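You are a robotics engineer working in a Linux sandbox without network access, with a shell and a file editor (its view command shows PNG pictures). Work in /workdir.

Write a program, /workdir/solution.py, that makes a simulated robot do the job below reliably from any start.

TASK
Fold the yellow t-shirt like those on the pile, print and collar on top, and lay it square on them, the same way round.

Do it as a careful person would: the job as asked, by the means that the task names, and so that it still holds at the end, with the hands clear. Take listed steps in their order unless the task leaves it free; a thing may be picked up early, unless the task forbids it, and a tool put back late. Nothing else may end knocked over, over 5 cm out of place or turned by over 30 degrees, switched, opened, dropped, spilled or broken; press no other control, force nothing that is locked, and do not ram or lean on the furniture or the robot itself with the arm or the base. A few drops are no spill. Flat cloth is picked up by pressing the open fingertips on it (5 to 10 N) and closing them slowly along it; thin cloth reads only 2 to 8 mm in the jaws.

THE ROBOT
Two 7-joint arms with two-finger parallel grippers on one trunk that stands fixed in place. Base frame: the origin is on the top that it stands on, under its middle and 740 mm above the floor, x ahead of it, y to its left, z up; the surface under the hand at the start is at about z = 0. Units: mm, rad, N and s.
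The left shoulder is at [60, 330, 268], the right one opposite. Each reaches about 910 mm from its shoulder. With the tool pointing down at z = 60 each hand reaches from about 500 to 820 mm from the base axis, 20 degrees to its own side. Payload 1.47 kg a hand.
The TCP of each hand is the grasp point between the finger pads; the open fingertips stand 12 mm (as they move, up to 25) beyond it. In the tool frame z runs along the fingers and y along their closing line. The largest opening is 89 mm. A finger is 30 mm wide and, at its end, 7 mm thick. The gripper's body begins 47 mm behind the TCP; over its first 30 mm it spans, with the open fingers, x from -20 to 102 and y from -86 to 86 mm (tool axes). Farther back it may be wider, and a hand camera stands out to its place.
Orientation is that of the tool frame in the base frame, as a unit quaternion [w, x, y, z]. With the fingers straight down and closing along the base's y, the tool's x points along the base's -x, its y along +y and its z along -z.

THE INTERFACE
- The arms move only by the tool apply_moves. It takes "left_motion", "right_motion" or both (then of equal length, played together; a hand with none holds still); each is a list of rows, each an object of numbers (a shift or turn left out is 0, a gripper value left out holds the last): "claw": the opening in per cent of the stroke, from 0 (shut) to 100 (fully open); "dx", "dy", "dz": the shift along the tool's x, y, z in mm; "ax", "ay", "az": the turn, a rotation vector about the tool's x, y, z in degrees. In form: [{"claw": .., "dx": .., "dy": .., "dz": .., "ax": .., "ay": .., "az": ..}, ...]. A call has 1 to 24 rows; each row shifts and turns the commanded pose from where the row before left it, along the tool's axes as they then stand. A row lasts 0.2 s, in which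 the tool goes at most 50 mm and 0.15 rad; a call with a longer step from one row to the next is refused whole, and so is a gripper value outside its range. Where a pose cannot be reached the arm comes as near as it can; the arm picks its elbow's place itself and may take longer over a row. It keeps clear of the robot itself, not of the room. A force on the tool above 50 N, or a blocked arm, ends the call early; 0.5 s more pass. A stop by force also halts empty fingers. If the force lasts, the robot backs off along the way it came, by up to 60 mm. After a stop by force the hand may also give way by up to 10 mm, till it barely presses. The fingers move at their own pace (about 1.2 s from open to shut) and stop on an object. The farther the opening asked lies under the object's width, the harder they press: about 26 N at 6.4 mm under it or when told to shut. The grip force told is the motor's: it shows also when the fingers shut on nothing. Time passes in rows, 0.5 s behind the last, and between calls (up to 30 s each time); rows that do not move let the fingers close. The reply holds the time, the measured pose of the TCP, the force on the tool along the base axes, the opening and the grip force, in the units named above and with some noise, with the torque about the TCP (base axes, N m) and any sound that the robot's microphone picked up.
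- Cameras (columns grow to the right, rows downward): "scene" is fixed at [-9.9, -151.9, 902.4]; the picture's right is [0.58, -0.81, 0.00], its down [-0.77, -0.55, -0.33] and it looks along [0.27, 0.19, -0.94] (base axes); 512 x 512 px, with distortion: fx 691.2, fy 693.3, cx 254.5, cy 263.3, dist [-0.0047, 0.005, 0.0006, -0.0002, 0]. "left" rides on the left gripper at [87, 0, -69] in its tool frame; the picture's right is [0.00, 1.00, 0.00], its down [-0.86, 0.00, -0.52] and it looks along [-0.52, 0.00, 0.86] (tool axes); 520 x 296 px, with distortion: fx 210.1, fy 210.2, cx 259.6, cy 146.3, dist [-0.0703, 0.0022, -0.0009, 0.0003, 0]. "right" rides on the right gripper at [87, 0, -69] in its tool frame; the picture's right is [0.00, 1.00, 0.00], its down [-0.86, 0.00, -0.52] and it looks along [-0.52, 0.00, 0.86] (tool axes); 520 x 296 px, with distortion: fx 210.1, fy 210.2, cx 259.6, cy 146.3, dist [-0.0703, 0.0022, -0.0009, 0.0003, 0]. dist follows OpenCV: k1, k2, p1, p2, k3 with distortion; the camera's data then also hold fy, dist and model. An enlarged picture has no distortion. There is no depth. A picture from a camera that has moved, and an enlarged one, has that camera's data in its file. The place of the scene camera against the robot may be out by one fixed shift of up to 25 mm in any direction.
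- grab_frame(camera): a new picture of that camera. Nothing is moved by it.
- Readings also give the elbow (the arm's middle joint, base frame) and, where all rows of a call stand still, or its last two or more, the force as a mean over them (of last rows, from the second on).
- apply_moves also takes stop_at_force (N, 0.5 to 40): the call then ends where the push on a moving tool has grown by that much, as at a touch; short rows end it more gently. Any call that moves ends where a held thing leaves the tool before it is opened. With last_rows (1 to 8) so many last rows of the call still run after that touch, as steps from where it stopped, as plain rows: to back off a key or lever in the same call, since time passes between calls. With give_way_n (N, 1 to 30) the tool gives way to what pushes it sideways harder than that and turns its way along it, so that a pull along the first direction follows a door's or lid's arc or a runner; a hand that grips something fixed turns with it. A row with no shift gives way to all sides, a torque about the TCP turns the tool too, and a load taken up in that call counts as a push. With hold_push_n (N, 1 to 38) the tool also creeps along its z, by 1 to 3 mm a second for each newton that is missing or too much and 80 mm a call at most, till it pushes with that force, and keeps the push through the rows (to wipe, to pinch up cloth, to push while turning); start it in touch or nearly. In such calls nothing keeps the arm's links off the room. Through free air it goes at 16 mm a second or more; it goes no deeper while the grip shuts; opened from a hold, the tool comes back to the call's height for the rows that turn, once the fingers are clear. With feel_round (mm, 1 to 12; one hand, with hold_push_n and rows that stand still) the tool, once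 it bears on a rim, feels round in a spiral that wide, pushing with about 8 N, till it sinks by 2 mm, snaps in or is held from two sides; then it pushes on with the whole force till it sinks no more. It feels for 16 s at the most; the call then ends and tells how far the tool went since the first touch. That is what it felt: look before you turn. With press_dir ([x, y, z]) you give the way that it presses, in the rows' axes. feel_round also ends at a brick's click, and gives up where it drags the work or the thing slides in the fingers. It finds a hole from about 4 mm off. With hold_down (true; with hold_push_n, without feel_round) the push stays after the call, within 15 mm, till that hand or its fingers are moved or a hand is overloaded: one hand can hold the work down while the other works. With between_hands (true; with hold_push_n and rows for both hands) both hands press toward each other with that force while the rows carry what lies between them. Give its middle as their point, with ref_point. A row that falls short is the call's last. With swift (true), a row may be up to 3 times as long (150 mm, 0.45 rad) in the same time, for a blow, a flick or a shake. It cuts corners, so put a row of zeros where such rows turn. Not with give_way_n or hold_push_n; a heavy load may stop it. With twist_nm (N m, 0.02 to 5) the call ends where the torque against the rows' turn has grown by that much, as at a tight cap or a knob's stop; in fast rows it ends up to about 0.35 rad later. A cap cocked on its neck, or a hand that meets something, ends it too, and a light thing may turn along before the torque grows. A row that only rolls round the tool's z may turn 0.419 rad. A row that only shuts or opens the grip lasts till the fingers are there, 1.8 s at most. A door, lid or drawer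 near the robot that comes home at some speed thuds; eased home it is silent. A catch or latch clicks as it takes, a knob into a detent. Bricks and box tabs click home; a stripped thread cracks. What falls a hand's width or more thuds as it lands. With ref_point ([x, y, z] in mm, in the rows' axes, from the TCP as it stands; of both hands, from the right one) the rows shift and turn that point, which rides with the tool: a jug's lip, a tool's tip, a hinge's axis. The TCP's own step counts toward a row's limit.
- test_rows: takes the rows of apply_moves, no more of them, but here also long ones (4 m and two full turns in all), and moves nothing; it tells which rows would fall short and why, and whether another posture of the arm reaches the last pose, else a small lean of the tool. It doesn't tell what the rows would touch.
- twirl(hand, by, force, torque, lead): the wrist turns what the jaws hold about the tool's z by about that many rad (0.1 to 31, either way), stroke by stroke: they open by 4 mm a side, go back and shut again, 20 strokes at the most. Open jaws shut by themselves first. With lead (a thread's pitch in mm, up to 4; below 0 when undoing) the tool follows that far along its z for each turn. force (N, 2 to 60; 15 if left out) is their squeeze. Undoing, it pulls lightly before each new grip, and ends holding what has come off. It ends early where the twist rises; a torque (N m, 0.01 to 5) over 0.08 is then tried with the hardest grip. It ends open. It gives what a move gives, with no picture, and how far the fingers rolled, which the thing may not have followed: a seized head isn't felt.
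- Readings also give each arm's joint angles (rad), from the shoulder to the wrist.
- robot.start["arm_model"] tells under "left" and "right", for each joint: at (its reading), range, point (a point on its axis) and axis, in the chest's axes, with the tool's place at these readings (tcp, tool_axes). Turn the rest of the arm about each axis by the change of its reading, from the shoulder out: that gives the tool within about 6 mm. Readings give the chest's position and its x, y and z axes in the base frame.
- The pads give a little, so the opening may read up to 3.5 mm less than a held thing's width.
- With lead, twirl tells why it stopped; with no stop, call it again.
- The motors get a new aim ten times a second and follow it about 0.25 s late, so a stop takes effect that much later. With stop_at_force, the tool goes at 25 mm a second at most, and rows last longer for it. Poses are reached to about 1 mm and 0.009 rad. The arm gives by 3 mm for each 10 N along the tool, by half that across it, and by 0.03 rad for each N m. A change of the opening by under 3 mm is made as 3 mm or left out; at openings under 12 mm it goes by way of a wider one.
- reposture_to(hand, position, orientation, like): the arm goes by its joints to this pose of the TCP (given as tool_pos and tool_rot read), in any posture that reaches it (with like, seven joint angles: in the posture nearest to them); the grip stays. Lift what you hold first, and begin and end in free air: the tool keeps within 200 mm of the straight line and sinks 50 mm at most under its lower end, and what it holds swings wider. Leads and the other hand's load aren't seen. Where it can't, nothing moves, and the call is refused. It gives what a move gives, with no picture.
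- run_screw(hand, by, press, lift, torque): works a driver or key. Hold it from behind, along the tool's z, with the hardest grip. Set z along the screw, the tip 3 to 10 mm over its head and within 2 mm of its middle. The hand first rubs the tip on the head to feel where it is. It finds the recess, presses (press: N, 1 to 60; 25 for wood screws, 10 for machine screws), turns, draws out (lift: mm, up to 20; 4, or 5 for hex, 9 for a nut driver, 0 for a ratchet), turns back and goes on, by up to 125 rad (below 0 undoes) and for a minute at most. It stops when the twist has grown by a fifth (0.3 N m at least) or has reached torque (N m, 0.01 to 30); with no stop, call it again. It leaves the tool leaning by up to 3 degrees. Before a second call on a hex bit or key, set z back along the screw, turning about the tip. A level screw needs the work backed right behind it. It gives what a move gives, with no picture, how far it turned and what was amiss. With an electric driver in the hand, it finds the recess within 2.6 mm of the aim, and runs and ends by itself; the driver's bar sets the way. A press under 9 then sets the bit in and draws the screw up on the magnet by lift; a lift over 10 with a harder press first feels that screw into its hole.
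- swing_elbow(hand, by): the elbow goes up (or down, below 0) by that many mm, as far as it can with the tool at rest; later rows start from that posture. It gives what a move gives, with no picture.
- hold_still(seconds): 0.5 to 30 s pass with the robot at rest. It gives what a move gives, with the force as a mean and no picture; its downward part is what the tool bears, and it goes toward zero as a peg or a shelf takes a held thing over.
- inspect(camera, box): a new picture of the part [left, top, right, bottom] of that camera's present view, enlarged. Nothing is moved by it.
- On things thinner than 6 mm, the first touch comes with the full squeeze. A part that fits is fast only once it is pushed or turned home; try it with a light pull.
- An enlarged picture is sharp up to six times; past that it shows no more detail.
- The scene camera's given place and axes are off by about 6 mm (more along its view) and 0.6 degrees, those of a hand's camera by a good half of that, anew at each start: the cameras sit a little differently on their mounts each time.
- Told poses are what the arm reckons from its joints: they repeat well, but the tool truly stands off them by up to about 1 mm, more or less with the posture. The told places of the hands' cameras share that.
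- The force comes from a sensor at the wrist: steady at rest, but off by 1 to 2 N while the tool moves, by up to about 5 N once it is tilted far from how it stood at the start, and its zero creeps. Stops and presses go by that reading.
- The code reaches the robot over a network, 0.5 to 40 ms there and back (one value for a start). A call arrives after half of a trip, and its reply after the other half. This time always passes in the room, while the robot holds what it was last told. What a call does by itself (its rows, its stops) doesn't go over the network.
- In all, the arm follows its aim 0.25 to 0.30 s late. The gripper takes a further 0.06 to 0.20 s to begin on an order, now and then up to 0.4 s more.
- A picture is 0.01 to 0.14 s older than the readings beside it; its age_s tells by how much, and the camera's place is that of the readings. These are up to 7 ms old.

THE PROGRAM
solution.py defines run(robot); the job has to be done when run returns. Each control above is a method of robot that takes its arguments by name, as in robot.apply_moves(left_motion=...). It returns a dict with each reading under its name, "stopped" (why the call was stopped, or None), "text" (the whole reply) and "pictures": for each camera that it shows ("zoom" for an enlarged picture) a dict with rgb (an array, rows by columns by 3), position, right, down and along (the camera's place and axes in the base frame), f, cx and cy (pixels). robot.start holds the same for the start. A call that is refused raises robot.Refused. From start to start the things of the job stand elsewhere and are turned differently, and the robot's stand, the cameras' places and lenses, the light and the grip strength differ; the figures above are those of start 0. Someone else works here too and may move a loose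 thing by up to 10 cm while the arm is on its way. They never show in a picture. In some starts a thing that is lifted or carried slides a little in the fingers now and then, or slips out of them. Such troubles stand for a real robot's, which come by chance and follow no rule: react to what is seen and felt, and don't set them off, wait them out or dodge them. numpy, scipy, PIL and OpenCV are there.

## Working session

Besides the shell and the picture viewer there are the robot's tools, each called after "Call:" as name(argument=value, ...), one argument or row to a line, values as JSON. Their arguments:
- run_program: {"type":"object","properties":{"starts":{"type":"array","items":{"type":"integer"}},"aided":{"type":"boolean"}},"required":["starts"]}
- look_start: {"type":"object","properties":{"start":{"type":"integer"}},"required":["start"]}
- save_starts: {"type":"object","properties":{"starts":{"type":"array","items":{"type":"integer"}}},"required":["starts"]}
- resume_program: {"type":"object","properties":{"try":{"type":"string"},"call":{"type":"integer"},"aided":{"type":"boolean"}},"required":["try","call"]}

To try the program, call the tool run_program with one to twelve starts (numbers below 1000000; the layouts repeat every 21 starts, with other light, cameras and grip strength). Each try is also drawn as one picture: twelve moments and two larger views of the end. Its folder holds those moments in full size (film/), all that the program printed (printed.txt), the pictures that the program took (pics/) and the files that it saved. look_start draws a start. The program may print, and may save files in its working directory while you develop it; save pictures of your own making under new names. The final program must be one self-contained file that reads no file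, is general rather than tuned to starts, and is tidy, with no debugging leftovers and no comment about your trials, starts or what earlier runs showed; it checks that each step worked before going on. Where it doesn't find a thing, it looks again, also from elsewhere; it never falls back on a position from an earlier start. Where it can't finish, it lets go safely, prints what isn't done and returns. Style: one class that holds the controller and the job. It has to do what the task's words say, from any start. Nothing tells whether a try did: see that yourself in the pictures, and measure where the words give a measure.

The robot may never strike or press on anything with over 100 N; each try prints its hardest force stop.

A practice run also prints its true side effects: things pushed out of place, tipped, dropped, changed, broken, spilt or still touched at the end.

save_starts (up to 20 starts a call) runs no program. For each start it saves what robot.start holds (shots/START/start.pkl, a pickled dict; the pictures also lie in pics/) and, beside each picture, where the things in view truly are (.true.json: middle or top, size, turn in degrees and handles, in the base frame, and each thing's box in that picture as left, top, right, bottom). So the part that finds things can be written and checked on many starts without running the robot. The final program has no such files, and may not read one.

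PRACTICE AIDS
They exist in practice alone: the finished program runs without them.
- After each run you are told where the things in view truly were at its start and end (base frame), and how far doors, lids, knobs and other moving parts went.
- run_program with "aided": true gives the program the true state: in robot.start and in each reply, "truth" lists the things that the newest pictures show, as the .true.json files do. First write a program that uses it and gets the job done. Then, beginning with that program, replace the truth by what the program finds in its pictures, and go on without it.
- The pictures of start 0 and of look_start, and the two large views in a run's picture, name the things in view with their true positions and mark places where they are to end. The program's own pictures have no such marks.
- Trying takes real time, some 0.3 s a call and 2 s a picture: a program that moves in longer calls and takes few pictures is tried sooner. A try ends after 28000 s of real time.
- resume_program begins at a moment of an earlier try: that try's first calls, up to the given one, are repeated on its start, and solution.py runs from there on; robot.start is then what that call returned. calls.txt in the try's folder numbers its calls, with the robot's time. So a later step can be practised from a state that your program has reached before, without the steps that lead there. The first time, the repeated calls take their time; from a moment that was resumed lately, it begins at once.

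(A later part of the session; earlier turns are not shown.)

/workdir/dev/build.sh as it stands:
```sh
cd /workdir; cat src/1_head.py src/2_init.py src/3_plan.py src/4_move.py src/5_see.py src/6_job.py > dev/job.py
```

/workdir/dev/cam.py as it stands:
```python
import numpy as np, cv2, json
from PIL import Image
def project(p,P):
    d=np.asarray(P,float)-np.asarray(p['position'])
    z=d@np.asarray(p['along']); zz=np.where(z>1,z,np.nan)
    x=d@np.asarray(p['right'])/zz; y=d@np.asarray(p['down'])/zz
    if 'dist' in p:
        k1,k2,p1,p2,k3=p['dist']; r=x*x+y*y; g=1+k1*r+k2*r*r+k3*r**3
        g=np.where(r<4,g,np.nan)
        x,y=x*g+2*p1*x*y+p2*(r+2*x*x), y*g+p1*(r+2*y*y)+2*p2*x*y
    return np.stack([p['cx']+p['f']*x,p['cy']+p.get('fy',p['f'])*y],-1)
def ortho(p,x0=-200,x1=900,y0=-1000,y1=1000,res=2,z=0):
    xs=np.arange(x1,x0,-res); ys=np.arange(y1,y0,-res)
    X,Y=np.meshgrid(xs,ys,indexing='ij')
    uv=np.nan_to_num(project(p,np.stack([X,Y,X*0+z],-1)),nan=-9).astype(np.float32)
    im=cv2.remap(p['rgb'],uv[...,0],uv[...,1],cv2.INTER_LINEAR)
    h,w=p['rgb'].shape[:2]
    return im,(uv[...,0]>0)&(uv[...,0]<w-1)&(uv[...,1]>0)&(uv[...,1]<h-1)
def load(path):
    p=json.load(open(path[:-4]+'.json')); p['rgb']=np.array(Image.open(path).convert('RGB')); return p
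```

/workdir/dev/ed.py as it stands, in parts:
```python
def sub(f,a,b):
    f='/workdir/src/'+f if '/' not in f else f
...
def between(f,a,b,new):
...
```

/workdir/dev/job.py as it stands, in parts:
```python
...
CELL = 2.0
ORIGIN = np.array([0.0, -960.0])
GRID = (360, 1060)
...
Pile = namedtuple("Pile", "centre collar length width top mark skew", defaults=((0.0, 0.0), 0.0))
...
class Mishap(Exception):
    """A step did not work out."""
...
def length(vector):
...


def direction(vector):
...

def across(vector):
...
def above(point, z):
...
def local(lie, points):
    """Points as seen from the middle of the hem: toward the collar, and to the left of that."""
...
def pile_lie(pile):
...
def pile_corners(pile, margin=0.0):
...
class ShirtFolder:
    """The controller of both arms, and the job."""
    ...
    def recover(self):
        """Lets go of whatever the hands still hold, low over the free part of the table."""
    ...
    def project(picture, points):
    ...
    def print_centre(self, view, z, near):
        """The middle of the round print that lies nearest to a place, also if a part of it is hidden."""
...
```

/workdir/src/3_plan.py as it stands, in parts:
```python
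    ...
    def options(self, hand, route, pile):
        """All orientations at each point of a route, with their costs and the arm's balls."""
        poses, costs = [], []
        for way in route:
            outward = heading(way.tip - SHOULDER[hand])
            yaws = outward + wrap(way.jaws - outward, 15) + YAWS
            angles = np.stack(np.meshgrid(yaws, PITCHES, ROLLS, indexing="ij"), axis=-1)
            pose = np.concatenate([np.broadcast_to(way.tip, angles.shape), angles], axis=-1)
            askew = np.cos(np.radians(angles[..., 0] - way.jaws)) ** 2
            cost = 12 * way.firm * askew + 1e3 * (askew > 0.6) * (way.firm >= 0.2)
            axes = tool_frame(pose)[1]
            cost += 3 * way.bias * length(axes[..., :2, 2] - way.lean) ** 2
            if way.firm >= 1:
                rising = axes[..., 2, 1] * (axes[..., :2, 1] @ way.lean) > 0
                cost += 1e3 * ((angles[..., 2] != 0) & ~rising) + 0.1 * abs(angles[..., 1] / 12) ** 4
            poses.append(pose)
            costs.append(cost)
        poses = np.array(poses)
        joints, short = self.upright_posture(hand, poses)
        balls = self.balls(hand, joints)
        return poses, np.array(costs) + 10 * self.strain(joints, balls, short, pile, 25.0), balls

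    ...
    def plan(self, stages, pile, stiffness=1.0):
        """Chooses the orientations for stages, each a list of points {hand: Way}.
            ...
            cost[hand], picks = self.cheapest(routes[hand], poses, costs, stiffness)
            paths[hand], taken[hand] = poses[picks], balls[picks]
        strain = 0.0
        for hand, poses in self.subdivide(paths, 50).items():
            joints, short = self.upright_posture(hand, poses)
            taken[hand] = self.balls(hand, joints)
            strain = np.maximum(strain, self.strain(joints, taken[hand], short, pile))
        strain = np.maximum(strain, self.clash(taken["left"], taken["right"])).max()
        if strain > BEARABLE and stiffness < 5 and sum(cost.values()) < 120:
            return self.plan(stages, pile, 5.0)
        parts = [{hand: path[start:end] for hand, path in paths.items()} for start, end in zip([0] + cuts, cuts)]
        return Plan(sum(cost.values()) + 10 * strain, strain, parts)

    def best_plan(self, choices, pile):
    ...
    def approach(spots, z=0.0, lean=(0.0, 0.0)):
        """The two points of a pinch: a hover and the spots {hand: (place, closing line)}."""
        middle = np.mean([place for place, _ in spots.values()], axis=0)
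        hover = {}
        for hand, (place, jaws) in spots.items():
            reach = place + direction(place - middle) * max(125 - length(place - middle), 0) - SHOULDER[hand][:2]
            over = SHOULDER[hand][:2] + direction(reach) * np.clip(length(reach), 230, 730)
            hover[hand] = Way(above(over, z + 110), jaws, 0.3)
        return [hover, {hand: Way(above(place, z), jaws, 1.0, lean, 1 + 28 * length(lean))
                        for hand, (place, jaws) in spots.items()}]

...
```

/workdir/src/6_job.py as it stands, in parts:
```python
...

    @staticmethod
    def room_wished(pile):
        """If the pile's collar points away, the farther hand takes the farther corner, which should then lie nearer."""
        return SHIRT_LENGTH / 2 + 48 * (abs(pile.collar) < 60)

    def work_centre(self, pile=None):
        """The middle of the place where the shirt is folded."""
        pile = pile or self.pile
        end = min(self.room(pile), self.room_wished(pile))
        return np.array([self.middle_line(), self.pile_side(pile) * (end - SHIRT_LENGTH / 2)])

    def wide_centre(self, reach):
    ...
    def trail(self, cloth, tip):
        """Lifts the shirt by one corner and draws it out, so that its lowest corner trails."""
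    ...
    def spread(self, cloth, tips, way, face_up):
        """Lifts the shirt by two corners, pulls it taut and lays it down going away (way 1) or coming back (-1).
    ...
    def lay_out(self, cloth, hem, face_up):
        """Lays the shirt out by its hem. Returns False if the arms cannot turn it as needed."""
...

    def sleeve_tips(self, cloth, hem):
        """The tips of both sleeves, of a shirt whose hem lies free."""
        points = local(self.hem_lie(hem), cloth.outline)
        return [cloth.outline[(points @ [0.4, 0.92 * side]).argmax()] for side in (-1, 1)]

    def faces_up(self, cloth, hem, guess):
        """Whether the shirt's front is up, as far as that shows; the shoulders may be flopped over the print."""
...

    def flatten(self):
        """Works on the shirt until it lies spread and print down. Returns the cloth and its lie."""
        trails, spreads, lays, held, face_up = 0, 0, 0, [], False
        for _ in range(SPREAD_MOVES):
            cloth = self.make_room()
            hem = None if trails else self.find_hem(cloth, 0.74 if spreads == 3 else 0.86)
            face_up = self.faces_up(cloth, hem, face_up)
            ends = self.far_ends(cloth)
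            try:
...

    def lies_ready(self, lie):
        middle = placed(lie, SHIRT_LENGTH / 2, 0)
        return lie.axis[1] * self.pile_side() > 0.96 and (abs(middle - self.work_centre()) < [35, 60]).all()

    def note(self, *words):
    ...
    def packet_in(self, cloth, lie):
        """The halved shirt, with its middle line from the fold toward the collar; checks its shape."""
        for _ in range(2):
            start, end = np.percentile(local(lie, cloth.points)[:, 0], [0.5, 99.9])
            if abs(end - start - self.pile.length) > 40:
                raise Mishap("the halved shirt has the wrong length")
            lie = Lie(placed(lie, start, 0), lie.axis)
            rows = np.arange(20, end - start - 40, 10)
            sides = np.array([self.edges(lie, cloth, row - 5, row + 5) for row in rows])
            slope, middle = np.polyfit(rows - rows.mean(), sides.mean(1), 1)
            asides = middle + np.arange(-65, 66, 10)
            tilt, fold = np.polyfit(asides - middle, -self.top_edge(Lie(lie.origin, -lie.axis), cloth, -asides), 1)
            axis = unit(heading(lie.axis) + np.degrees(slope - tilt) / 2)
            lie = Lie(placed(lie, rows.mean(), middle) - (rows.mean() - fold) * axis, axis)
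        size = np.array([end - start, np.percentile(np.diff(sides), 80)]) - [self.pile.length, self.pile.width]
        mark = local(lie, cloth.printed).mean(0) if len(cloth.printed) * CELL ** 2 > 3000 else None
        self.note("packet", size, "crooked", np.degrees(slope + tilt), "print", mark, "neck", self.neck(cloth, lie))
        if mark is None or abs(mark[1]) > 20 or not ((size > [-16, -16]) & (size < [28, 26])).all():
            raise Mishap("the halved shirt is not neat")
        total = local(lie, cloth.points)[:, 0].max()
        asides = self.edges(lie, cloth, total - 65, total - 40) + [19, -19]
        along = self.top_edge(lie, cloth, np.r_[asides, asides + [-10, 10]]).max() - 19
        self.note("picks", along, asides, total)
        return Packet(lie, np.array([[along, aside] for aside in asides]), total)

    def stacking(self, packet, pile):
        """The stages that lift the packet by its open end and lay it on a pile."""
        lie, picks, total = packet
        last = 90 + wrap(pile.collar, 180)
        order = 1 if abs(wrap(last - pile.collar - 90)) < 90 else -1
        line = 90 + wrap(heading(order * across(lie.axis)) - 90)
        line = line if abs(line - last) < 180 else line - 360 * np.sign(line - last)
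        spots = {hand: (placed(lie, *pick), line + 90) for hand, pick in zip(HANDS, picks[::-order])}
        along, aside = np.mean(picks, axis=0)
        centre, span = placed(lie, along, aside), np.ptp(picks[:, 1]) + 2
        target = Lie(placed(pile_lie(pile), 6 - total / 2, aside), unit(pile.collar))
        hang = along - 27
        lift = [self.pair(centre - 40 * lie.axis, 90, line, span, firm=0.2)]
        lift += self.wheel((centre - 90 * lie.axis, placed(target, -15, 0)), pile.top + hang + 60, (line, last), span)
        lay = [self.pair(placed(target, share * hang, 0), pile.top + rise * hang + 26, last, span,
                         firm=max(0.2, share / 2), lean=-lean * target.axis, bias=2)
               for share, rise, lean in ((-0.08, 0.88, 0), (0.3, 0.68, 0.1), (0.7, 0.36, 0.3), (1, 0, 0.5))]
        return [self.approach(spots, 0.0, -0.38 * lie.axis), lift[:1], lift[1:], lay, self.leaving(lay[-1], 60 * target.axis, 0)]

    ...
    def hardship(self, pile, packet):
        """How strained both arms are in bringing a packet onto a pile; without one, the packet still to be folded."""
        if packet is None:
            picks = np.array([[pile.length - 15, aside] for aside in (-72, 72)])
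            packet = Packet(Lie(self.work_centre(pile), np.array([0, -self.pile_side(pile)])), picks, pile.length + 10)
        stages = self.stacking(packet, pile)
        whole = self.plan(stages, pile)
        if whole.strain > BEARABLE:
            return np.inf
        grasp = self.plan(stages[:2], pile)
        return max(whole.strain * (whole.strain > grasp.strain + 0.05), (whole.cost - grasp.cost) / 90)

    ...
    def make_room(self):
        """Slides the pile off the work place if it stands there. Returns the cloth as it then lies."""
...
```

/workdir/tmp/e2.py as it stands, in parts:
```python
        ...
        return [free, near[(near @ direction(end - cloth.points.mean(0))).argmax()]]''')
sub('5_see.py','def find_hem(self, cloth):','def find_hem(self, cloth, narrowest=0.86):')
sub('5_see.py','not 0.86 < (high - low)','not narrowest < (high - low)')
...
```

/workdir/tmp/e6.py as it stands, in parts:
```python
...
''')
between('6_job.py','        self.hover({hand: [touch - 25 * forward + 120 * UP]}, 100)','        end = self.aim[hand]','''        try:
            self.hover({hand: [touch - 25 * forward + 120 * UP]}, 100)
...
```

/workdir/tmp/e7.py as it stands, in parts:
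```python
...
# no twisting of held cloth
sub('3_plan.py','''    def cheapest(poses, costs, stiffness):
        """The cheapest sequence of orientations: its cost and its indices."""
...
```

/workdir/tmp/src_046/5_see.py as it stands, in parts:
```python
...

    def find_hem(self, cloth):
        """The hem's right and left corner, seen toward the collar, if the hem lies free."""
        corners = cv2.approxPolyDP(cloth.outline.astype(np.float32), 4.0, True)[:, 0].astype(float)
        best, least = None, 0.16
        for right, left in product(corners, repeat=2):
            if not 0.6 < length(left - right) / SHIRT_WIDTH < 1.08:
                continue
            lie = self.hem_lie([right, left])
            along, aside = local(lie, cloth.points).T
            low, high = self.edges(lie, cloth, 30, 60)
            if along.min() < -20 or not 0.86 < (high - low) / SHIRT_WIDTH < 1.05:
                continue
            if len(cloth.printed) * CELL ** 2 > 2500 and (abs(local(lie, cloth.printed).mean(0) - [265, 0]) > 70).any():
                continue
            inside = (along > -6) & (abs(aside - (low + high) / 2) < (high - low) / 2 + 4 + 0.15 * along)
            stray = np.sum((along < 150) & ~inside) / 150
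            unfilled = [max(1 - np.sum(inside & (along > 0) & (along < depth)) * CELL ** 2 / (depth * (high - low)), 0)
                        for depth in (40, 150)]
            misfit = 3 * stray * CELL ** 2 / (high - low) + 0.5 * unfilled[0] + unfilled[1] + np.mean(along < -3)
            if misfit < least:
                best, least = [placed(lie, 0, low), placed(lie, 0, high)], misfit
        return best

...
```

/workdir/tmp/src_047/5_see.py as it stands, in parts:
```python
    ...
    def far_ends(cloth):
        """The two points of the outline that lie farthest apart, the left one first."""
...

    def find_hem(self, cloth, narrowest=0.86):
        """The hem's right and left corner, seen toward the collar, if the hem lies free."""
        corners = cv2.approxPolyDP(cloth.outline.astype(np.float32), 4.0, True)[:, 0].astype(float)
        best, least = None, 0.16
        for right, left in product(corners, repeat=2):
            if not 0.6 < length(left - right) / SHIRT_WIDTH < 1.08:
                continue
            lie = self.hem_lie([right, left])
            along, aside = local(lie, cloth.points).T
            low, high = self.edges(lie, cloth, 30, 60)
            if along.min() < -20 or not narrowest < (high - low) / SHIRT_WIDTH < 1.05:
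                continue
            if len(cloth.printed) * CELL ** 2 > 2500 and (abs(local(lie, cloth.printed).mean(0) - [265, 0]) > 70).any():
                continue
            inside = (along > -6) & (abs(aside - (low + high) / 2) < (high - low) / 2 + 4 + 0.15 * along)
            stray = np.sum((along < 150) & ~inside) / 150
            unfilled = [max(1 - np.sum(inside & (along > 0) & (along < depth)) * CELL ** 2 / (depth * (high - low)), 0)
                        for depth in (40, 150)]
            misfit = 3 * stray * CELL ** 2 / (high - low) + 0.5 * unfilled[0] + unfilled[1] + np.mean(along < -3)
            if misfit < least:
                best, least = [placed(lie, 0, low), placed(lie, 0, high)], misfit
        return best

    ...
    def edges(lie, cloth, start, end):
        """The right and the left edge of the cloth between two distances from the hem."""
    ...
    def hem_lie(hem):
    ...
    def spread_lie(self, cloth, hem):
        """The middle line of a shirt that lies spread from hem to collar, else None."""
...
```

```bash
cd /workdir; cat > tmp/p1.py <<'E'
import cv2,numpy as np,glob,re
rows=[]
for r in (50,55,61,62,48,58,46):
    fs=sorted(glob.glob(f'/workdir/runs/047_start{r}/pics/*.png')); pr=[(a,b) for a,b in zip(fs,fs[1:]) if a.endswith('left.png') and b.endswith('right.png')]
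    a,b=pr[-2]; print(a,b); im=np.hstack([cv2.imread(a),cv2.imread(b)]); cv2.putText(im,str(r),(4,20),0,.7,(255,255,255),2); rows.append(im)
rows.append(rows[0]*0)
cv2.imwrite('/workdir/tmp/a.png',np.hstack([np.vstack(rows[:4]),np.vstack(rows[4:])]))
E
python tmp/p1.py
```

```text
/workdir/runs/047_start50/pics/228_left.png /workdir/runs/047_start50/pics/229_right.png
/workdir/runs/047_start55/pics/192_left.png /workdir/runs/047_start55/pics/193_right.png
/workdir/runs/047_start61/pics/189_left.png /workdir/runs/047_start61/pics/190_right.png
/workdir/runs/047_start62/pics/214_left.png /workdir/runs/047_start62/pics/215_right.png
/workdir/runs/047_start48/pics/300_left.png /workdir/runs/047_start48/pics/301_right.png
/workdir/runs/047_start58/pics/212_left.png /workdir/runs/047_start58/pics/213_right.png
/workdir/runs/047_start46/pics/293_left.png /workdir/runs/047_start46/pics/294_right.png
```

View /workdir/tmp/a.png

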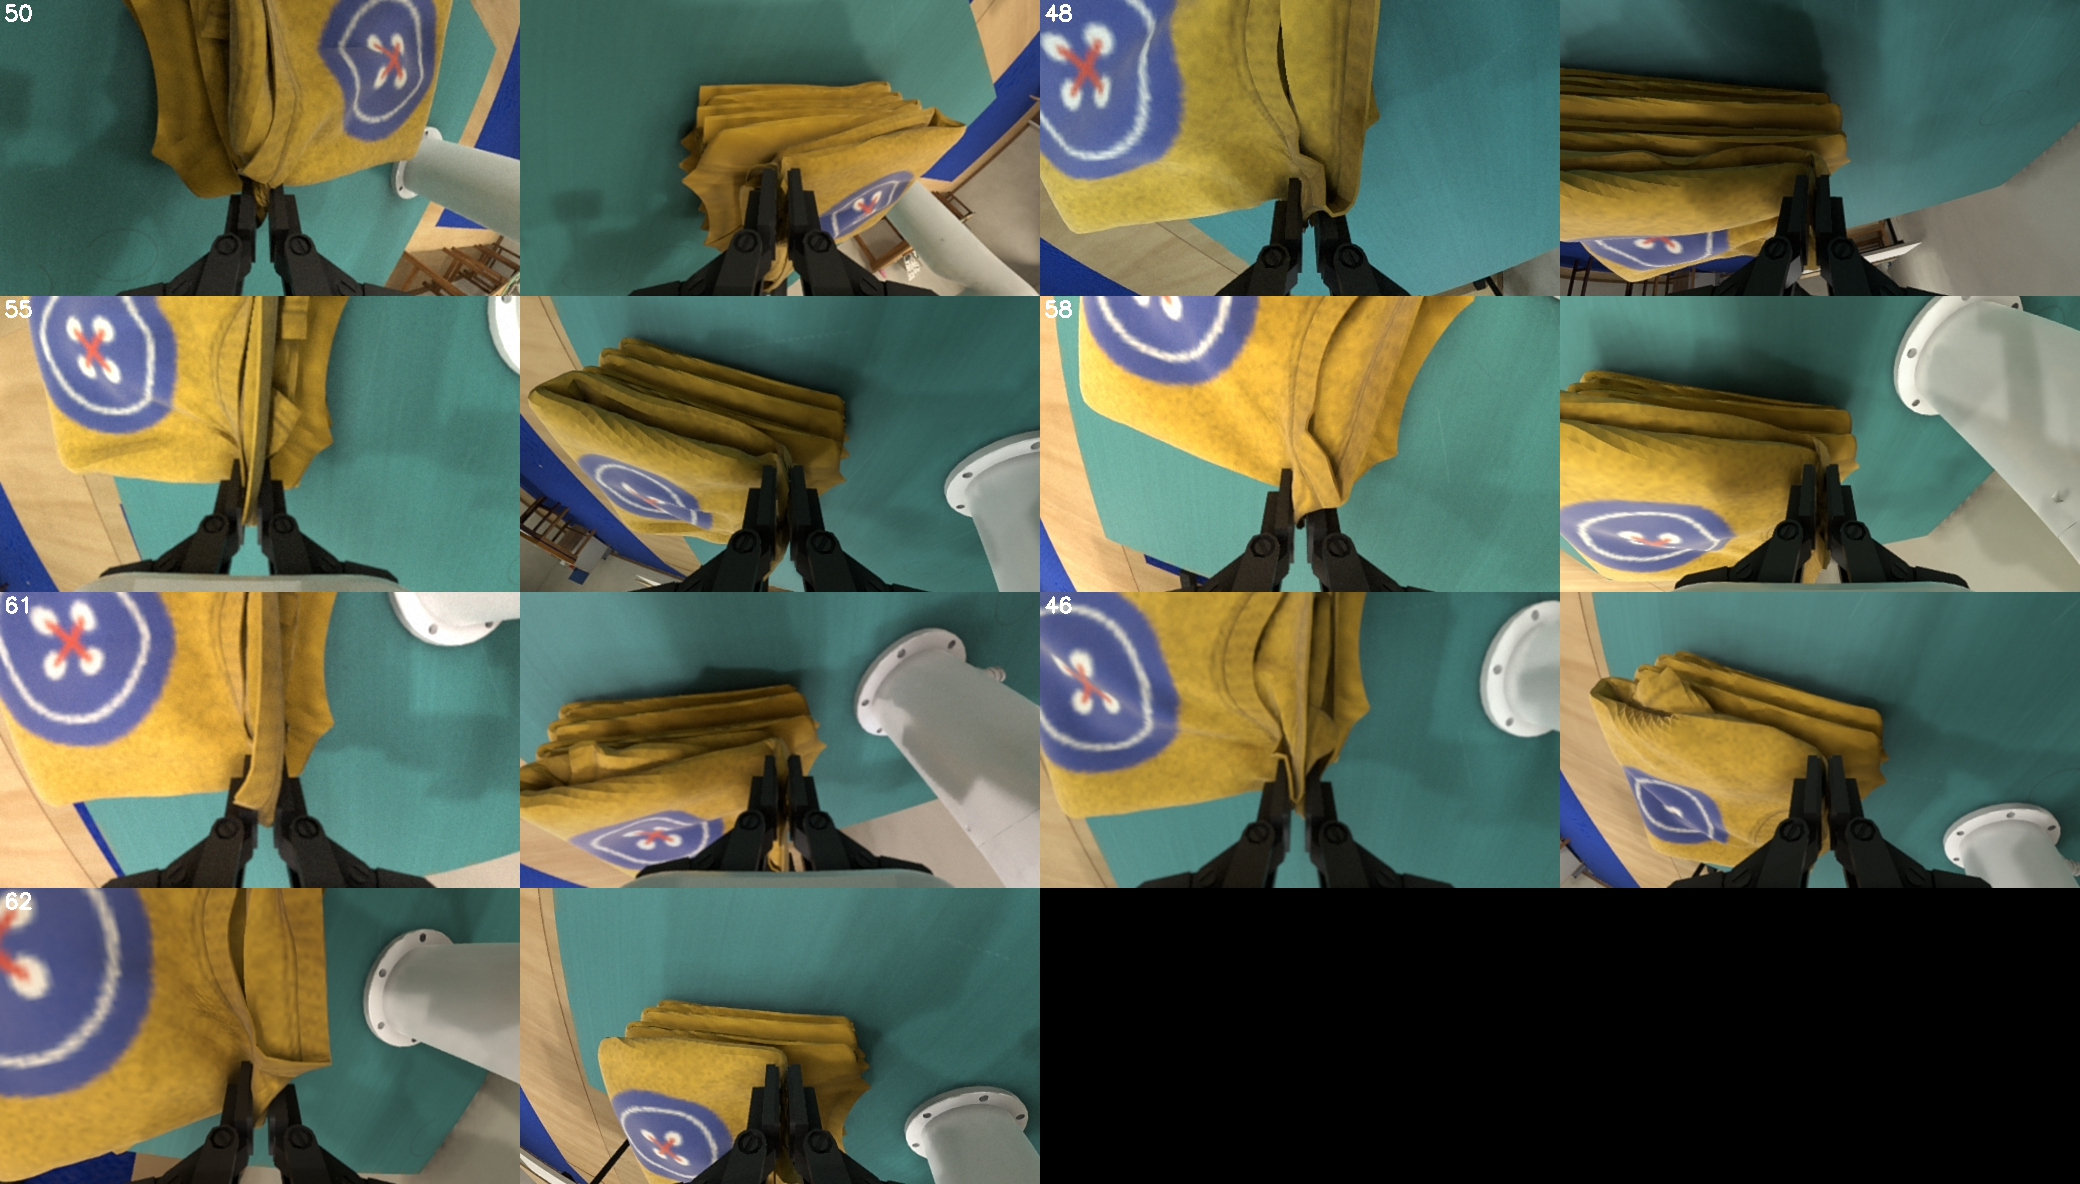

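```bash
cd /workdir; cat > tmp/p2.py <<'E'
import sys; sys.path.insert(0,'/workdir/dev')
import cv2,numpy as np,glob,re,pickle
from job import *
from cam import load
np.set_printoptions(precision=1,suppress=True)
j=ShirtFolder.__new__(ShirtFolder); j.cells = ORIGIN + CELL * np.moveaxis(np.indices(GRID), 0, -1); j.far=700; j.ends=(-900,1000)
ims=[]
for r in (50,55,61,62,48,58,46):
    fs=sorted(glob.glob(f'/workdir/runs/047_start{r}/pics/*.png')); pr=[(a,b) for a,b in zip(fs,fs[1:]) if a.endswith('left.png') and b.endswith('right.png')]
    log=open(f'/workdir/runs/047_start{r}/log.txt').read(); n=int(re.search(r'c(\d+)\] square',log).group(1))
    d=pickle.load(open(f'/workdir/runs/047_start{r}/snap_{n:03d}.pkl','rb')); pile=d['pile']; lie=pile_lie(pile)
    fin=j.print_centre(d['view'],pile.top+28,pile.centre); out=f'{r} mark {pile.mark} final {local(lie,fin)-pile.mark}'
    rows=[];sides=[]
    for f in pr[-2]:
        p=load(f); p={k:(np.array(v) if isinstance(v,list) else v) for k,v in p.items()}
        for z in (20,):
            c=j.print_centre([p],pile.top+z,pile.centre); out+=f' | {None if c is None else local(lie,c)-pile.mark}'
            flat=np.zeros(GRID+(3,),np.uint8); px=j.project(p,np.dstack([j.cells,np.full(GRID,pile.top+z)])).astype(np.float32); flat=cv2.remap(p['rgb'],px,None,cv2.INTER_LINEAR)
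            R,G,B=np.moveaxis(flat.astype(float),-1,0); red=(R>1.6*G)&(R>1.3*B)&(B>0.6*G)&(length(j.cells-pile.centre)<120)
            if red.sum()>10:
                c=np.median(j.cells[red],0); out+=f' red {local(lie,c)-pile.mark} n{red.sum()}'; ray=direction(above(c,pile.top+z)-p['position']); sq=np.eye(3)-np.outer(ray,ray); rows.append(sq); sides.append(sq@p['position'])
            i,k=((pile.centre-ORIGIN)/CELL).astype(int); im=np.pad(flat,((100,100),(100,100),(0,0)))[i+10:i+190,k+10:k+190][::-1,::-1]; ims.append(cv2.resize(im,(360,360)))
    if len(rows)==2:
        c=np.linalg.lstsq(np.vstack(rows),np.concatenate(sides),rcond=None)[0]; out+=f' TRI {local(lie,c[:2])-pile.mark} z {c[2]-pile.top:.0f}'
    print(out)
ims+=[ims[0]*0]*2
cv2.imwrite('/workdir/tmp/a.png',np.vstack([np.hstack(ims[i:i+4]) for i in range(0,16,4)])[...,::-1])
E
python tmp/p2.py
```

```text
50 mark [-38.2   0.7] final [-1.3  2.6] | [-15.    1.2] red [-20.7   4.2] n38 | [-220.5  -30.4] red [-28.9  32.1] n78 TRI [-6.8  4.3] z 30
55 mark [-39.7   0.4] final [5.3 5.4] | [-15.1   2.9] red [-11.7   7.3] n45 | [-126.2 -289. ]
61 mark [-39.7  -0.4] final [1.7 3.4] | [-3.4  0. ] red [-2.5 11. ] n55 | None red [6.7 4.4] n39 TRI [6.5 9.9] z 25
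62 mark [-40.3   3. ] final [-8.6  0.4] | [ -5.5 -23. ] red [-24.6   1.2] n32 | [-31.9 -49.9] red [-45.8 -70.1] n59 TRI [ 1.3 -1.4] z 50
48 mark [-39.8  -0. ] final [ 2.1 -8. ] | [ -2.  -29.4] red [-1.2 -7.6] n43 | [ -5.6 -99.9] red [ -4.9 -38.6] n37 TRI [ 4.5 -6.7] z 27
58 mark [-40.9   3.1] final [5.9 8.2] | [-11.  -10.7] | None
46 mark [-39.3   1.3] final [-15.9 -29.8] | [-26.7 -30.6] | [-22.  -55.4]
```

View /workdir/tmp/a.png

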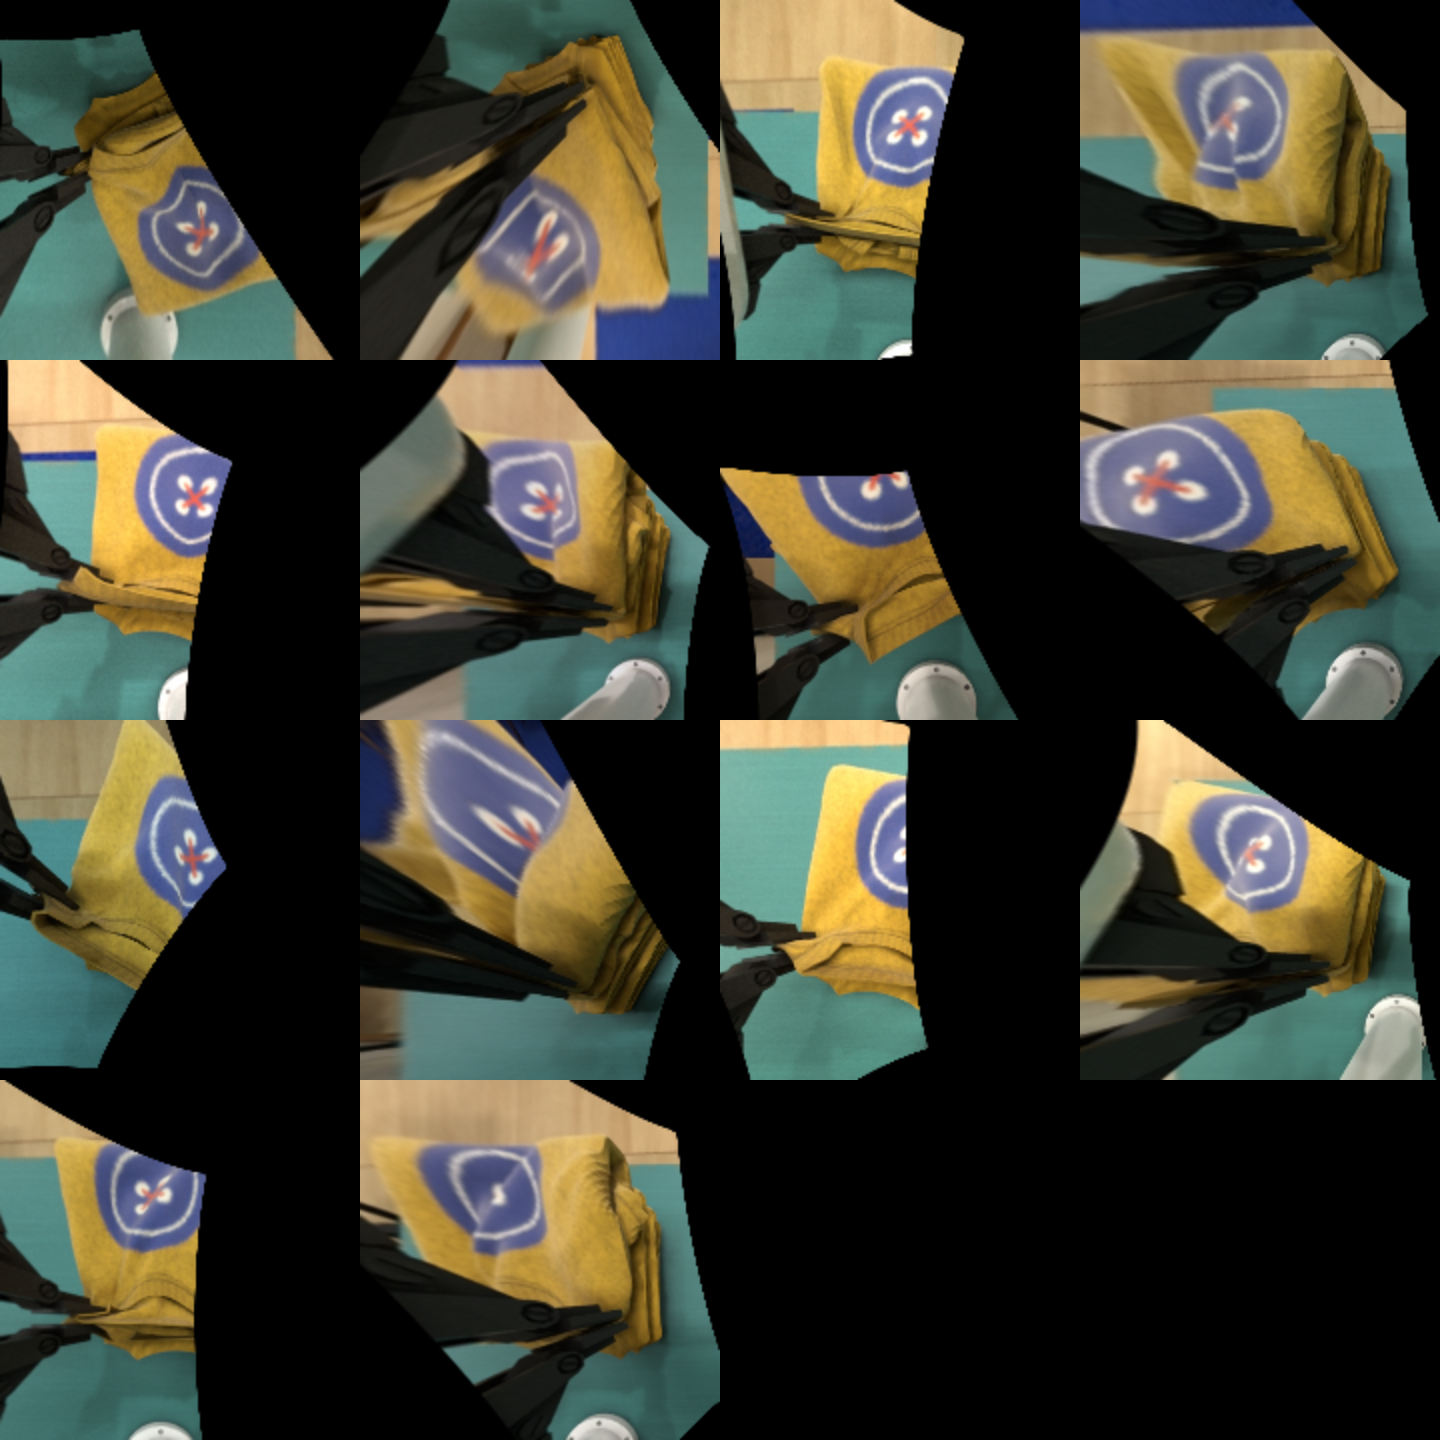

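```bash
cd /workdir; cat > tmp/seq.py <<'E'
import re,glob,sys
for b in sys.argv[1:]:
  for d in sorted(glob.glob(f'/workdir/runs/{b}_start*')):
    out=[]
    try: L=open(d+'/log.txt').read().split('\n')
    except: continue
    for l in L:
        m=re.search(r'c(\d+)\]\s+area (\d+) print (\d+)',l)
        if m: out.append(f'{int(m.group(2))//1000}'+('p' if int(m.group(3))>1500 else '')+f'@{m.group(1)}')
        m=re.search(r'> (trail|spread|lay_out|fold_side|set_down|halve|stack|tuck|take_away)',l)
        if m:
            k={'trail':'T','spread':'S','lay_out':'L','fold_side':'F','set_down':'D','halve':'H','stack':'K','tuck':'U','take_away':'A'}[m.group(1)]
            if k=='S': k+='+' if re.search(r'\] 1 ',l) else '-'
            out.append(k)
        m=re.search(r'span (\d+)',l)
        if m: out[-1]+=f'({m.group(1)})'
        if re.search('slipped|missed|no room|reach|MISHAP|free way',l): out.append('!'+l.split('] ')[1][:22].replace(' ','_'))
    s=' '.join(out); print(d[-11:],s if '-a' in sys.argv else s.split(' F')[0]+(' F' if ' F' in s else ''))
E
python tmp/seq.py 039 042 046 047
```

```text
/039_start0 35@18 T 57@31 T 57@44 T 64@60 L 105p@80 L 63@100 T 42@117 T 49@134 T 61@146 T 47@162 T !MISHAP_the_shirt_would
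/039_start1 33@19 !MISHAP_stopped_in_row_
039_start10 34@19 34@31 T 62@43 T 59@55 S-(480) 93p@72 S-(443) 96@87 L !the_fingers_missed_the 98@99 L !the_fingers_missed_the 98@111 L !the_fingers_missed_the 98@123 L !the_fingers_missed_the 99@135 L !the_fingers_missed_the 98@147 L !the_fingers_missed_the !MISHAP_the_shirt_would
039_start13 34@17 T 59@31 T 58@44 S-(480) 96@62 S-(480) 100@79 L 121@95 L 120@111 L 120@127 L 121@143 L 121@159 L !MISHAP_the_shirt_would
039_start15 35@17 T 54@31 T 51@43 S-(480) 80@58 S-(473) 84@73 L !the_fingers_missed_the 84@85 L 116@103 L 115@109 L 133@125 F
039_start19 !MISHAP_an_arm_has_no_r
/039_start2 35@18 T 55@34 T 59@47 S-(480) !an_arm_has_no_room D 23@70 T 46@86 T 63p@98 S-(486) !an_arm_has_no_room D 29@121 T 51p@138 T 43p@155 T 49@172 T !MISHAP_the_shirt_would
/039_start3 33@17 T 43@30 T 54p@42 S-(480) 93p@59 S-(454) 104@74 L 137@95 F
/039_start5 !MISHAP_an_arm_has_no_r
/039_start6 35@18 T 70@31 T 46@44 S-(480) !an_arm_has_no_room D 22@64 T 44@80 T 56@92 S-(480) 81@109 S-(419) 84@128 L 118@145 L 123@165 L !MISHAP_the_shirt_would
/039_start8 !MISHAP_an_arm_has_no_r
/039_start9 35@17 T 57@31 T 54@44 S-(480) !an_arm_has_no_room D 24@67 T 31@83 T 49@95 S-(465) 100@115 L 138p@133 L 99@152 T 59@169 T !MISHAP_the_shirt_would
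/042_start0 35@34 T 64@46 T 54@59 S+(464) 89@74 S-(440) 96p@89 L 139@105 F
/042_start1 34@29 A D 27@46 !MISHAP_a_hand_fell_sho
042_start10 34@34 34@46 T 61@58 S+(473) 102@73 L 144@91 F
042_start13 35@32 T 54@47 S+(466) 92@62 L 137@78 F
042_start15 35@32 T 51@44 S+(457) 70@59 S-(409) 72@74 S+(390) 76@89 S-(431) 86p@104 T 58@117 T 52p@130 S+(461) 61p@145 S-(397) 88p@160 L !MISHAP_the_shirt_would
042_start19 36@32 36@42 T 48@55 T 51@68 S+(471) 80p@83 S-(380) 114p@98 L 110@117 T 49@129 S+(480) 98@144 L !the_cloth_slipped_out D 52@163 T 55@177 T !MISHAP_the_shirt_would
/042_start2 35@32 T 65@44 T 55@56 S+(480) 104@71 S-(480) 124@86 L 133@103 F
/042_start3 34@33 T 51@46 T 63p@59 S+(480) 80p@74 S-(390) 115p@90 L 110@110 S-(372) 104@125 L 129@142 F
/042_start5 34@32 34@42 T 67@55 T 54p@68 S+(480) 82p@83 S-(411) 115p@98 L 123@117 S-(374) 120@132 L 137@151 F
/042_start6 34@32 T 64@44 T 60@56 S+(480) 101@71 S-(480) 129@86 L 139@103 F
/042_start8 34@32 34@42 34@52 T 45@65 S+(467) 103@80 L 135p@97 L S-(438) 108@112 L 134@133 F
/042_start9 34@32 T 55@45 S+(480) 93p@62 S-(448) 123p@77 L 143@96 F
046_start21 34@34 T 66@46 T 50p@59 S+(480) 72p@75 S-(402) 118p@90 L 134@107 F
046_start22 36@29 A 35@41 A 35@53 A D 25@70 !MISHAP_an_arm_has_no_f
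046_start23 34@33 T 65@45 T 51@57 S+(480) 103@72 S-(473) 124@87 L 133@104 F
046_start26 34@32 34@42 T 63p@56 T 55p@69 S+(471) 74p@84 S-(395) 85@99 L 123p@115 L S-(345) 97@130 L 134@149 F
046_start27 34@32 T 58@44 T 69@57 S+(480) 77@72 S-(413) 72@87 S+(361) 113p@102 S-(397) 97p@117 T 70@131 S+(467) 91p@148 S-(402) 132p@163 L !MISHAP_the_shirt_would
046_start29 35@32 35@42 T 52@55 S+(476) 100@70 L 136p@87 L S-(480) 116@106 L 135@125 F
046_start30 34@33 T 67@46 T 55@58 S+(480) 97@75 S-(458) 124@90 L 132@107 F
046_start33 35@35 T 61@48 S+(472) 86@63 S-(466) 104@78 L 98@96 T 51@109 S+(475) 96p@124 S-(451) 131p@139 L 137@157 F
046_start34 34@32 T 61@48 S+(463) 89@63 L 135@81 F
046_start36 34@32 T 47@46 T 45@58 S+(480) 70@73 S-(480) 101@88 L 132@107 F
046_start37 34@33 T 59@45 T 54@58 S+(480) 91@73 L 120p@89 L S-(424) 106@107 L 135@127 F
046_start41 34@34 A D 25@50 25@63 T 39@75 T 54@87 S+(470) 74@102 S-(434) 65@117 S+(243) 88p@133 S-(480) 83@148 T 65@162 S+(489) 96p@177 S-(480)
047_start42 35@34 T 64@46 T 51p@59 S+(480) 78@74 L S-(481) 101p@89 S+ !an_arm_has_no_free_way 101p@98 T 62@111 S+(477) 85p@128 S-(479) 115p@143 L 141@164 F
047_start43 34@30 A D 27@45 27@80 T 42@94 T 42@107 T 52@120 S+(480) 101p@135 S-(480) 122p@150 L 137@168 F
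047_start44 33@32 T 61@46 T 54@58 S+(480) 94@73 S-(480) 122@88 L 131@105 F
047_start46 34@32 T 51@46 T 51@59 S+(462) 84@74 S-(396) 103@89 L S-(219) !an_arm_has_no_room D 43@109 T 41@122 T 54@135 S+(480) 82p@150 S-(443) 128p@165 L 142@185 F
047_start47 35@32 35@45 35@55 T 48@68 T 56p@81 S+(480) 85p@96 S-(411) 129p@111 L 121@131 S-(322) 114@147 L 120@165 S- !the_cloth_slipped_out D 47@185 T 52@198 S+(480)
047_start48 34@32 T 56@44 T 57@57 S+(411) 78p@72 S-(450) 84p@87 S+(336) 105p@102 S-(463) 71p@117 T 48@131 S+(480) 100p@146 S-(480) 116p@161 L 131@180 F
047_start50 35@32 35@42 T 48@55 S+(476) 106@72 L 132p@88 L S-(388) 109@104 L 139@123 F
047_start55 34@32 T 55@48 S+(451) 94@63 L 143@79 F
047_start57 34@32 T 52@44 S+(469) 67@59 S-(337) 57@74 S+(281) 53@90 S-(373) 61@105 T 52@117 T 57@131 S+(480) 68@146 S-(400) 100@161 L 123@183 S-(340)
047_start58 35@35 T 52@47 T 51p@60 S+(480) 99p@77 S-(469) 127p@92 L 138@111 F
047_start61 34@33 34@43 T 54@58 S+(474) 80@73 L 137@93 F
047_start62 34@34 34@46 34@58 34@70 T 61@82 S+(474) 103@97 L 143@115 F
```

```bash
cd /workdir; cp -r src tmp/src_048; python - <<'E'
import sys; sys.path.insert(0,'dev')
from ed import *
# planner
sub('3_plan.py','''                cost += 1e3 * ((angles[..., 2] != 0) & ~rising) + 0.1 * abs(angles[..., 1] / 12) ** 4
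''','''                cost += 1e3 * (abs(angles[..., 2]) > rising * np.degrees(length(way.lean)) + 6)
                cost += 0.1 * abs(angles[..., 1] / 12) ** 4
''')
sub('3_plan.py','''        if strain > BEARABLE and stiffness < 5 and sum(cost.values()) < 120:
            return self.plan(stages, pile, 5.0)
''','')
sub('3_plan.py','''        return Plan(sum(cost.values()) + 10 * strain, strain, parts)
''','''        plans = [Plan(sum(cost.values()) + 10 * strain, strain, parts)]
        if strain > EASY and stiffness < 5 and sum(cost.values()) < 120:
            plans.append(self.plan(stages, pile, 5.0))
        return min(plans, key=lambda plan: plan.strain)
''')
sub('3_plan.py','''        """The two points of a pinch: a hover and the spots {hand: (place, closing line)}."""''','''        """The points of a pinch: a hover, then the spots {hand: (place, closing line)} with a lean that grows."""''')
sub('3_plan.py','''        return [hover, {hand: Way(above(place, z), jaws, 1.0, lean, 1 + 28 * length(lean))
                        for hand, (place, jaws) in spots.items()}]''','''        leans = [np.multiply(lean, 0.45), lean] if length(lean) > 0.3 else [lean]
        return [hover] + [{hand: Way(above(place, z), jaws, 1.0, lean, 1 + 28 * length(lean))
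                           for hand, (place, jaws) in spots.items()} for lean in leans]''')
# flatten
between('6_job.py','    @staticmethod\n    def next_tips','    def sleeve_tips','''    @staticmethod
    def next_tips(cloth, held):
        """The corner that trailed when the shirt was last laid down, and the held end that is farther from it."""
        normal = across(held[0] - held[1])
        free = cloth.outline[(cloth.outline @ normal * np.sign((cloth.points.mean(0) - held[0]) @ normal)).argmax()]
        end = max(held, key=lambda place: length(place - free))
        distances = length(cloth.outline - end)
        near = cloth.outline[distances < distances.min() + 70]
        return [free, near[(near @ direction(end - cloth.points.mean(0))).argmax()]]

''')
between('6_job.py','    def flatten(self):','    def lies_ready','''    def by_hem(self, cloth, hem, face_up, moves):
        """Lays the shirt out by its free hem, or else smooths it by the sleeves. Returns the move and face_up."""
        whole = local(self.hem_lie(hem), cloth.points)[:, 0].max() > 0.96 * SHIRT_LENGTH
        taut = length(hem[0] - hem[1]) > 0.86 * SHIRT_WIDTH
        repeated = moves[-1 - whole:] == ["lay"] * (1 + whole)
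        if taut and not repeated and self.lay_out(cloth, hem, face_up):
            return "lay", False
        if moves.count("sleeves") > 1:
            return None, face_up
        return "sleeves", self.spread(cloth, self.sleeve_tips(cloth, hem), -1, face_up)[1]

    def flatten(self):
        """Works on the shirt until it lies spread and print down. Returns the cloth and its lie.

        Trailing brings two far corners out. Spread by these, then by the next two, the shirt shows its hem.
        """
        moves, held, face_up = [], [], False
        for _ in range(SPREAD_MOVES):
            cloth = self.make_room()
            trailed = set(moves) <= {"trail"}
            hem = None if moves and trailed else self.find_hem(cloth)
            face_up = self.faces_up(cloth, hem, face_up)
            lie = hem and self.spread_lie(cloth, hem)
            if lie and not face_up and self.lies_ready(lie):
                return cloth, lie
            ends, move = self.far_ends(cloth), None
            try:
                if hem:
                    move, face_up = self.by_hem(cloth, hem, face_up, moves)
                elif moves[-1:] == ["ends"]:
                    move, face_up = "corners", self.spread(cloth, self.next_tips(cloth, held), -1, face_up)[1]
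                elif trailed and length(ends[0] - ends[1]) > 475 - 35 * len(moves):
                    move, (held, face_up) = "ends", self.spread(cloth, ends, 1, face_up)
                if move is None:
                    origin = held[0] if moves and trailed else cloth.points.mean(0)
                    held = [self.trail(cloth, cloth.outline[length(cloth.outline - origin).argmax()])]
                    move, moves = "trail", moves if trailed else []
                moves.append(move)
            except Mishap as mishap:
                self.note(mishap)
                if not isinstance(mishap, Miss) or self.misses > 3:
                    self.recover()
                    moves = ["mishap"]
        raise Mishap("the shirt would not lie flat")

''')
sub('5_see.py','def find_hem(self, cloth, narrowest=0.86):','def find_hem(self, cloth):')
sub('5_see.py','not narrowest < (high - low)','not 0.86 < (high - low)')
# stack
sub('6_job.py','''        asides = self.edges(lie, cloth, total - 65, total - 40) + [19, -19]
''','''        low, high = self.edges(lie, cloth, total - 65, total - 40)
        asides = (low + high) / 2 + np.array([-1, 1]) * min((high - low) / 2 - 21, 67)
''')
sub('6_job.py','6 - total / 2','3 - total / 2')
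sub('6_job.py','for aside in (-72, 72)])','for aside in (-67, 67)])')
E
grep -n "Packet" src/*.py dev/*.py | cut -c1-170; sed -n '/def lies_square/,/return True/p' src/6_job.py
```

```text
src/1_head.py:93:Packet = namedtuple("Packet", "lie picks length")
src/6_job.py:378:        return Packet(lie, np.array([[along, aside] for aside in asides]), total)
src/6_job.py:527:            packet = Packet(Lie(self.work_centre(pile), np.array([0, -self.pile_side(pile)])), picks, pile.length + 10)
dev/devjob.py:56:        s.note('>',name,*[np.round(x) if isinstance(x,np.ndarray) else x for x in a if not isinstance(x,(Cloth,dict,Push,Packet))],*[x[:3] for x in a if 
dev/job.py:93:Packet = namedtuple("Packet", "lie picks length")
dev/job.py:1360:        return Packet(lie, np.array([[along, aside] for aside in asides]), total)
dev/job.py:1509:            packet = Packet(Lie(self.work_centre(pile), np.array([0, -self.pile_side(pile)])), picks, pile.length + 10)
    def lies_square(self):
        """Whether the shirt lies on the pile with its print in place and nothing sticking out; it then joins the pile."""
        pile, lie = self.pile, pile_lie(self.pile)
        view = self.look(above(pile.centre, pile.top), 0, 470.0)[1]
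        mark = self.print_centre(view, pile.top + 28, pile.centre)
        if mark is None:
            return False
        mask = self.blobs(self.solid(*self.colours(view, pile.top + 20)[:2]), 0)[0]
        points = local(lie, self.cells[mask])
        beyond = np.array([-points.min(0), points.max(0)]) - [pile.length / 2, pile.width / 2]
        off = local(lie, mark) - pile.mark
        self.note("square", beyond.ravel(), "print off", off)
        seen = self.fit_pile(view, pile.top + 28, mark)
        if seen is None or (beyond > [22, 18]).any() or (abs(off) > [28, 16]).any():
            return False
        self.pile = laden(pile)._replace(mark=local(lie, mark), skew=wrap(seen.collar - pile.collar))
        return True
```

```bash
cd /workdir; cat > tmp/p3.py <<'E'
import sys; sys.path.insert(0,'/workdir/dev')
import glob,re,pickle
from job import *
from cam import ortho
np.set_printoptions(precision=1,suppress=True,linewidth=200)
ims=[]
for d in sorted(glob.glob('/workdir/runs/047_start*')):
    log=open(d+'/log.txt').read(); n=int(re.search(r'c(\d+)\]\s+pile Pile',log).group(1))
    s=pickle.load(open(f'{d}/snap_{n:03d}.pkl','rb')); st=[f for f in sorted(glob.glob(d+'/state_*.pkl')) if int(f[-7:-4])>=n][0]; pile=pickle.load(open(st,'rb'))['pile']
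    T=[t for t in s['truth'] if t['name'].startswith('folded')]
    if d.endswith('42'): print(T[0])
    t=max(T,key=lambda t:t['middle'][2]); lie=pile_lie(pile)
    print(d[-2:],'size',round(pile.length),round(pile.width),round(pile.top),'true middle in pile frame',local(lie,np.array(t['middle'][:2])),[ (local(lie,np.array(u['middle'][:2]))).round().tolist() for u in T if u is not t],t.get('size'))
    if len(ims)<3:
        x,y=pile.centre; box=[int(x)-160,int(x)+160,int(y)-160,int(y)+160]; res=.6
        im=ortho(s['picture'],*box,res,pile.top)[0].copy()[:530,:530]; px=lambda q:(int((box[3]-q[1])/res),int((box[1]-q[0])/res))
        tp=Pile(np.array(t['middle'][:2]),pile.collar,229,189,0)
        cv2.polylines(im,[np.array([px(q) for q in pile_corners(tp)])],True,(255,0,0),1); cv2.polylines(im,[np.array([px(q) for q in pile_corners(pile)])],True,(255,255,255),1); ims.append(im)
cv2.imwrite('/workdir/tmp/a.png',np.hstack(ims)[...,::-1])
E
bash dev/build.sh; python tmp/p3.py
```

```text
{'name': 'folded yellow t-shirt', 'centre': [265.0, -425.0, 52.0], 'size': [189.0, 229.0, 21.0], 'yaw': -96.0, 'tilt': 0, 'foot_top_z': [42.0, 62.0]}Traceback (most recent call last):
  File "/workdir/tmp/p3.py", line 12, in <module>
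    t=max(T,key=lambda t:t['middle'][2]); lie=pile_lie(pile)
  File "/workdir/tmp/p3.py", line 12, in <lambda>
    t=max(T,key=lambda t:t['middle'][2]); lie=pile_lie(pile)
                         ~^^^^^^^^^^
KeyError: 'middle'
```

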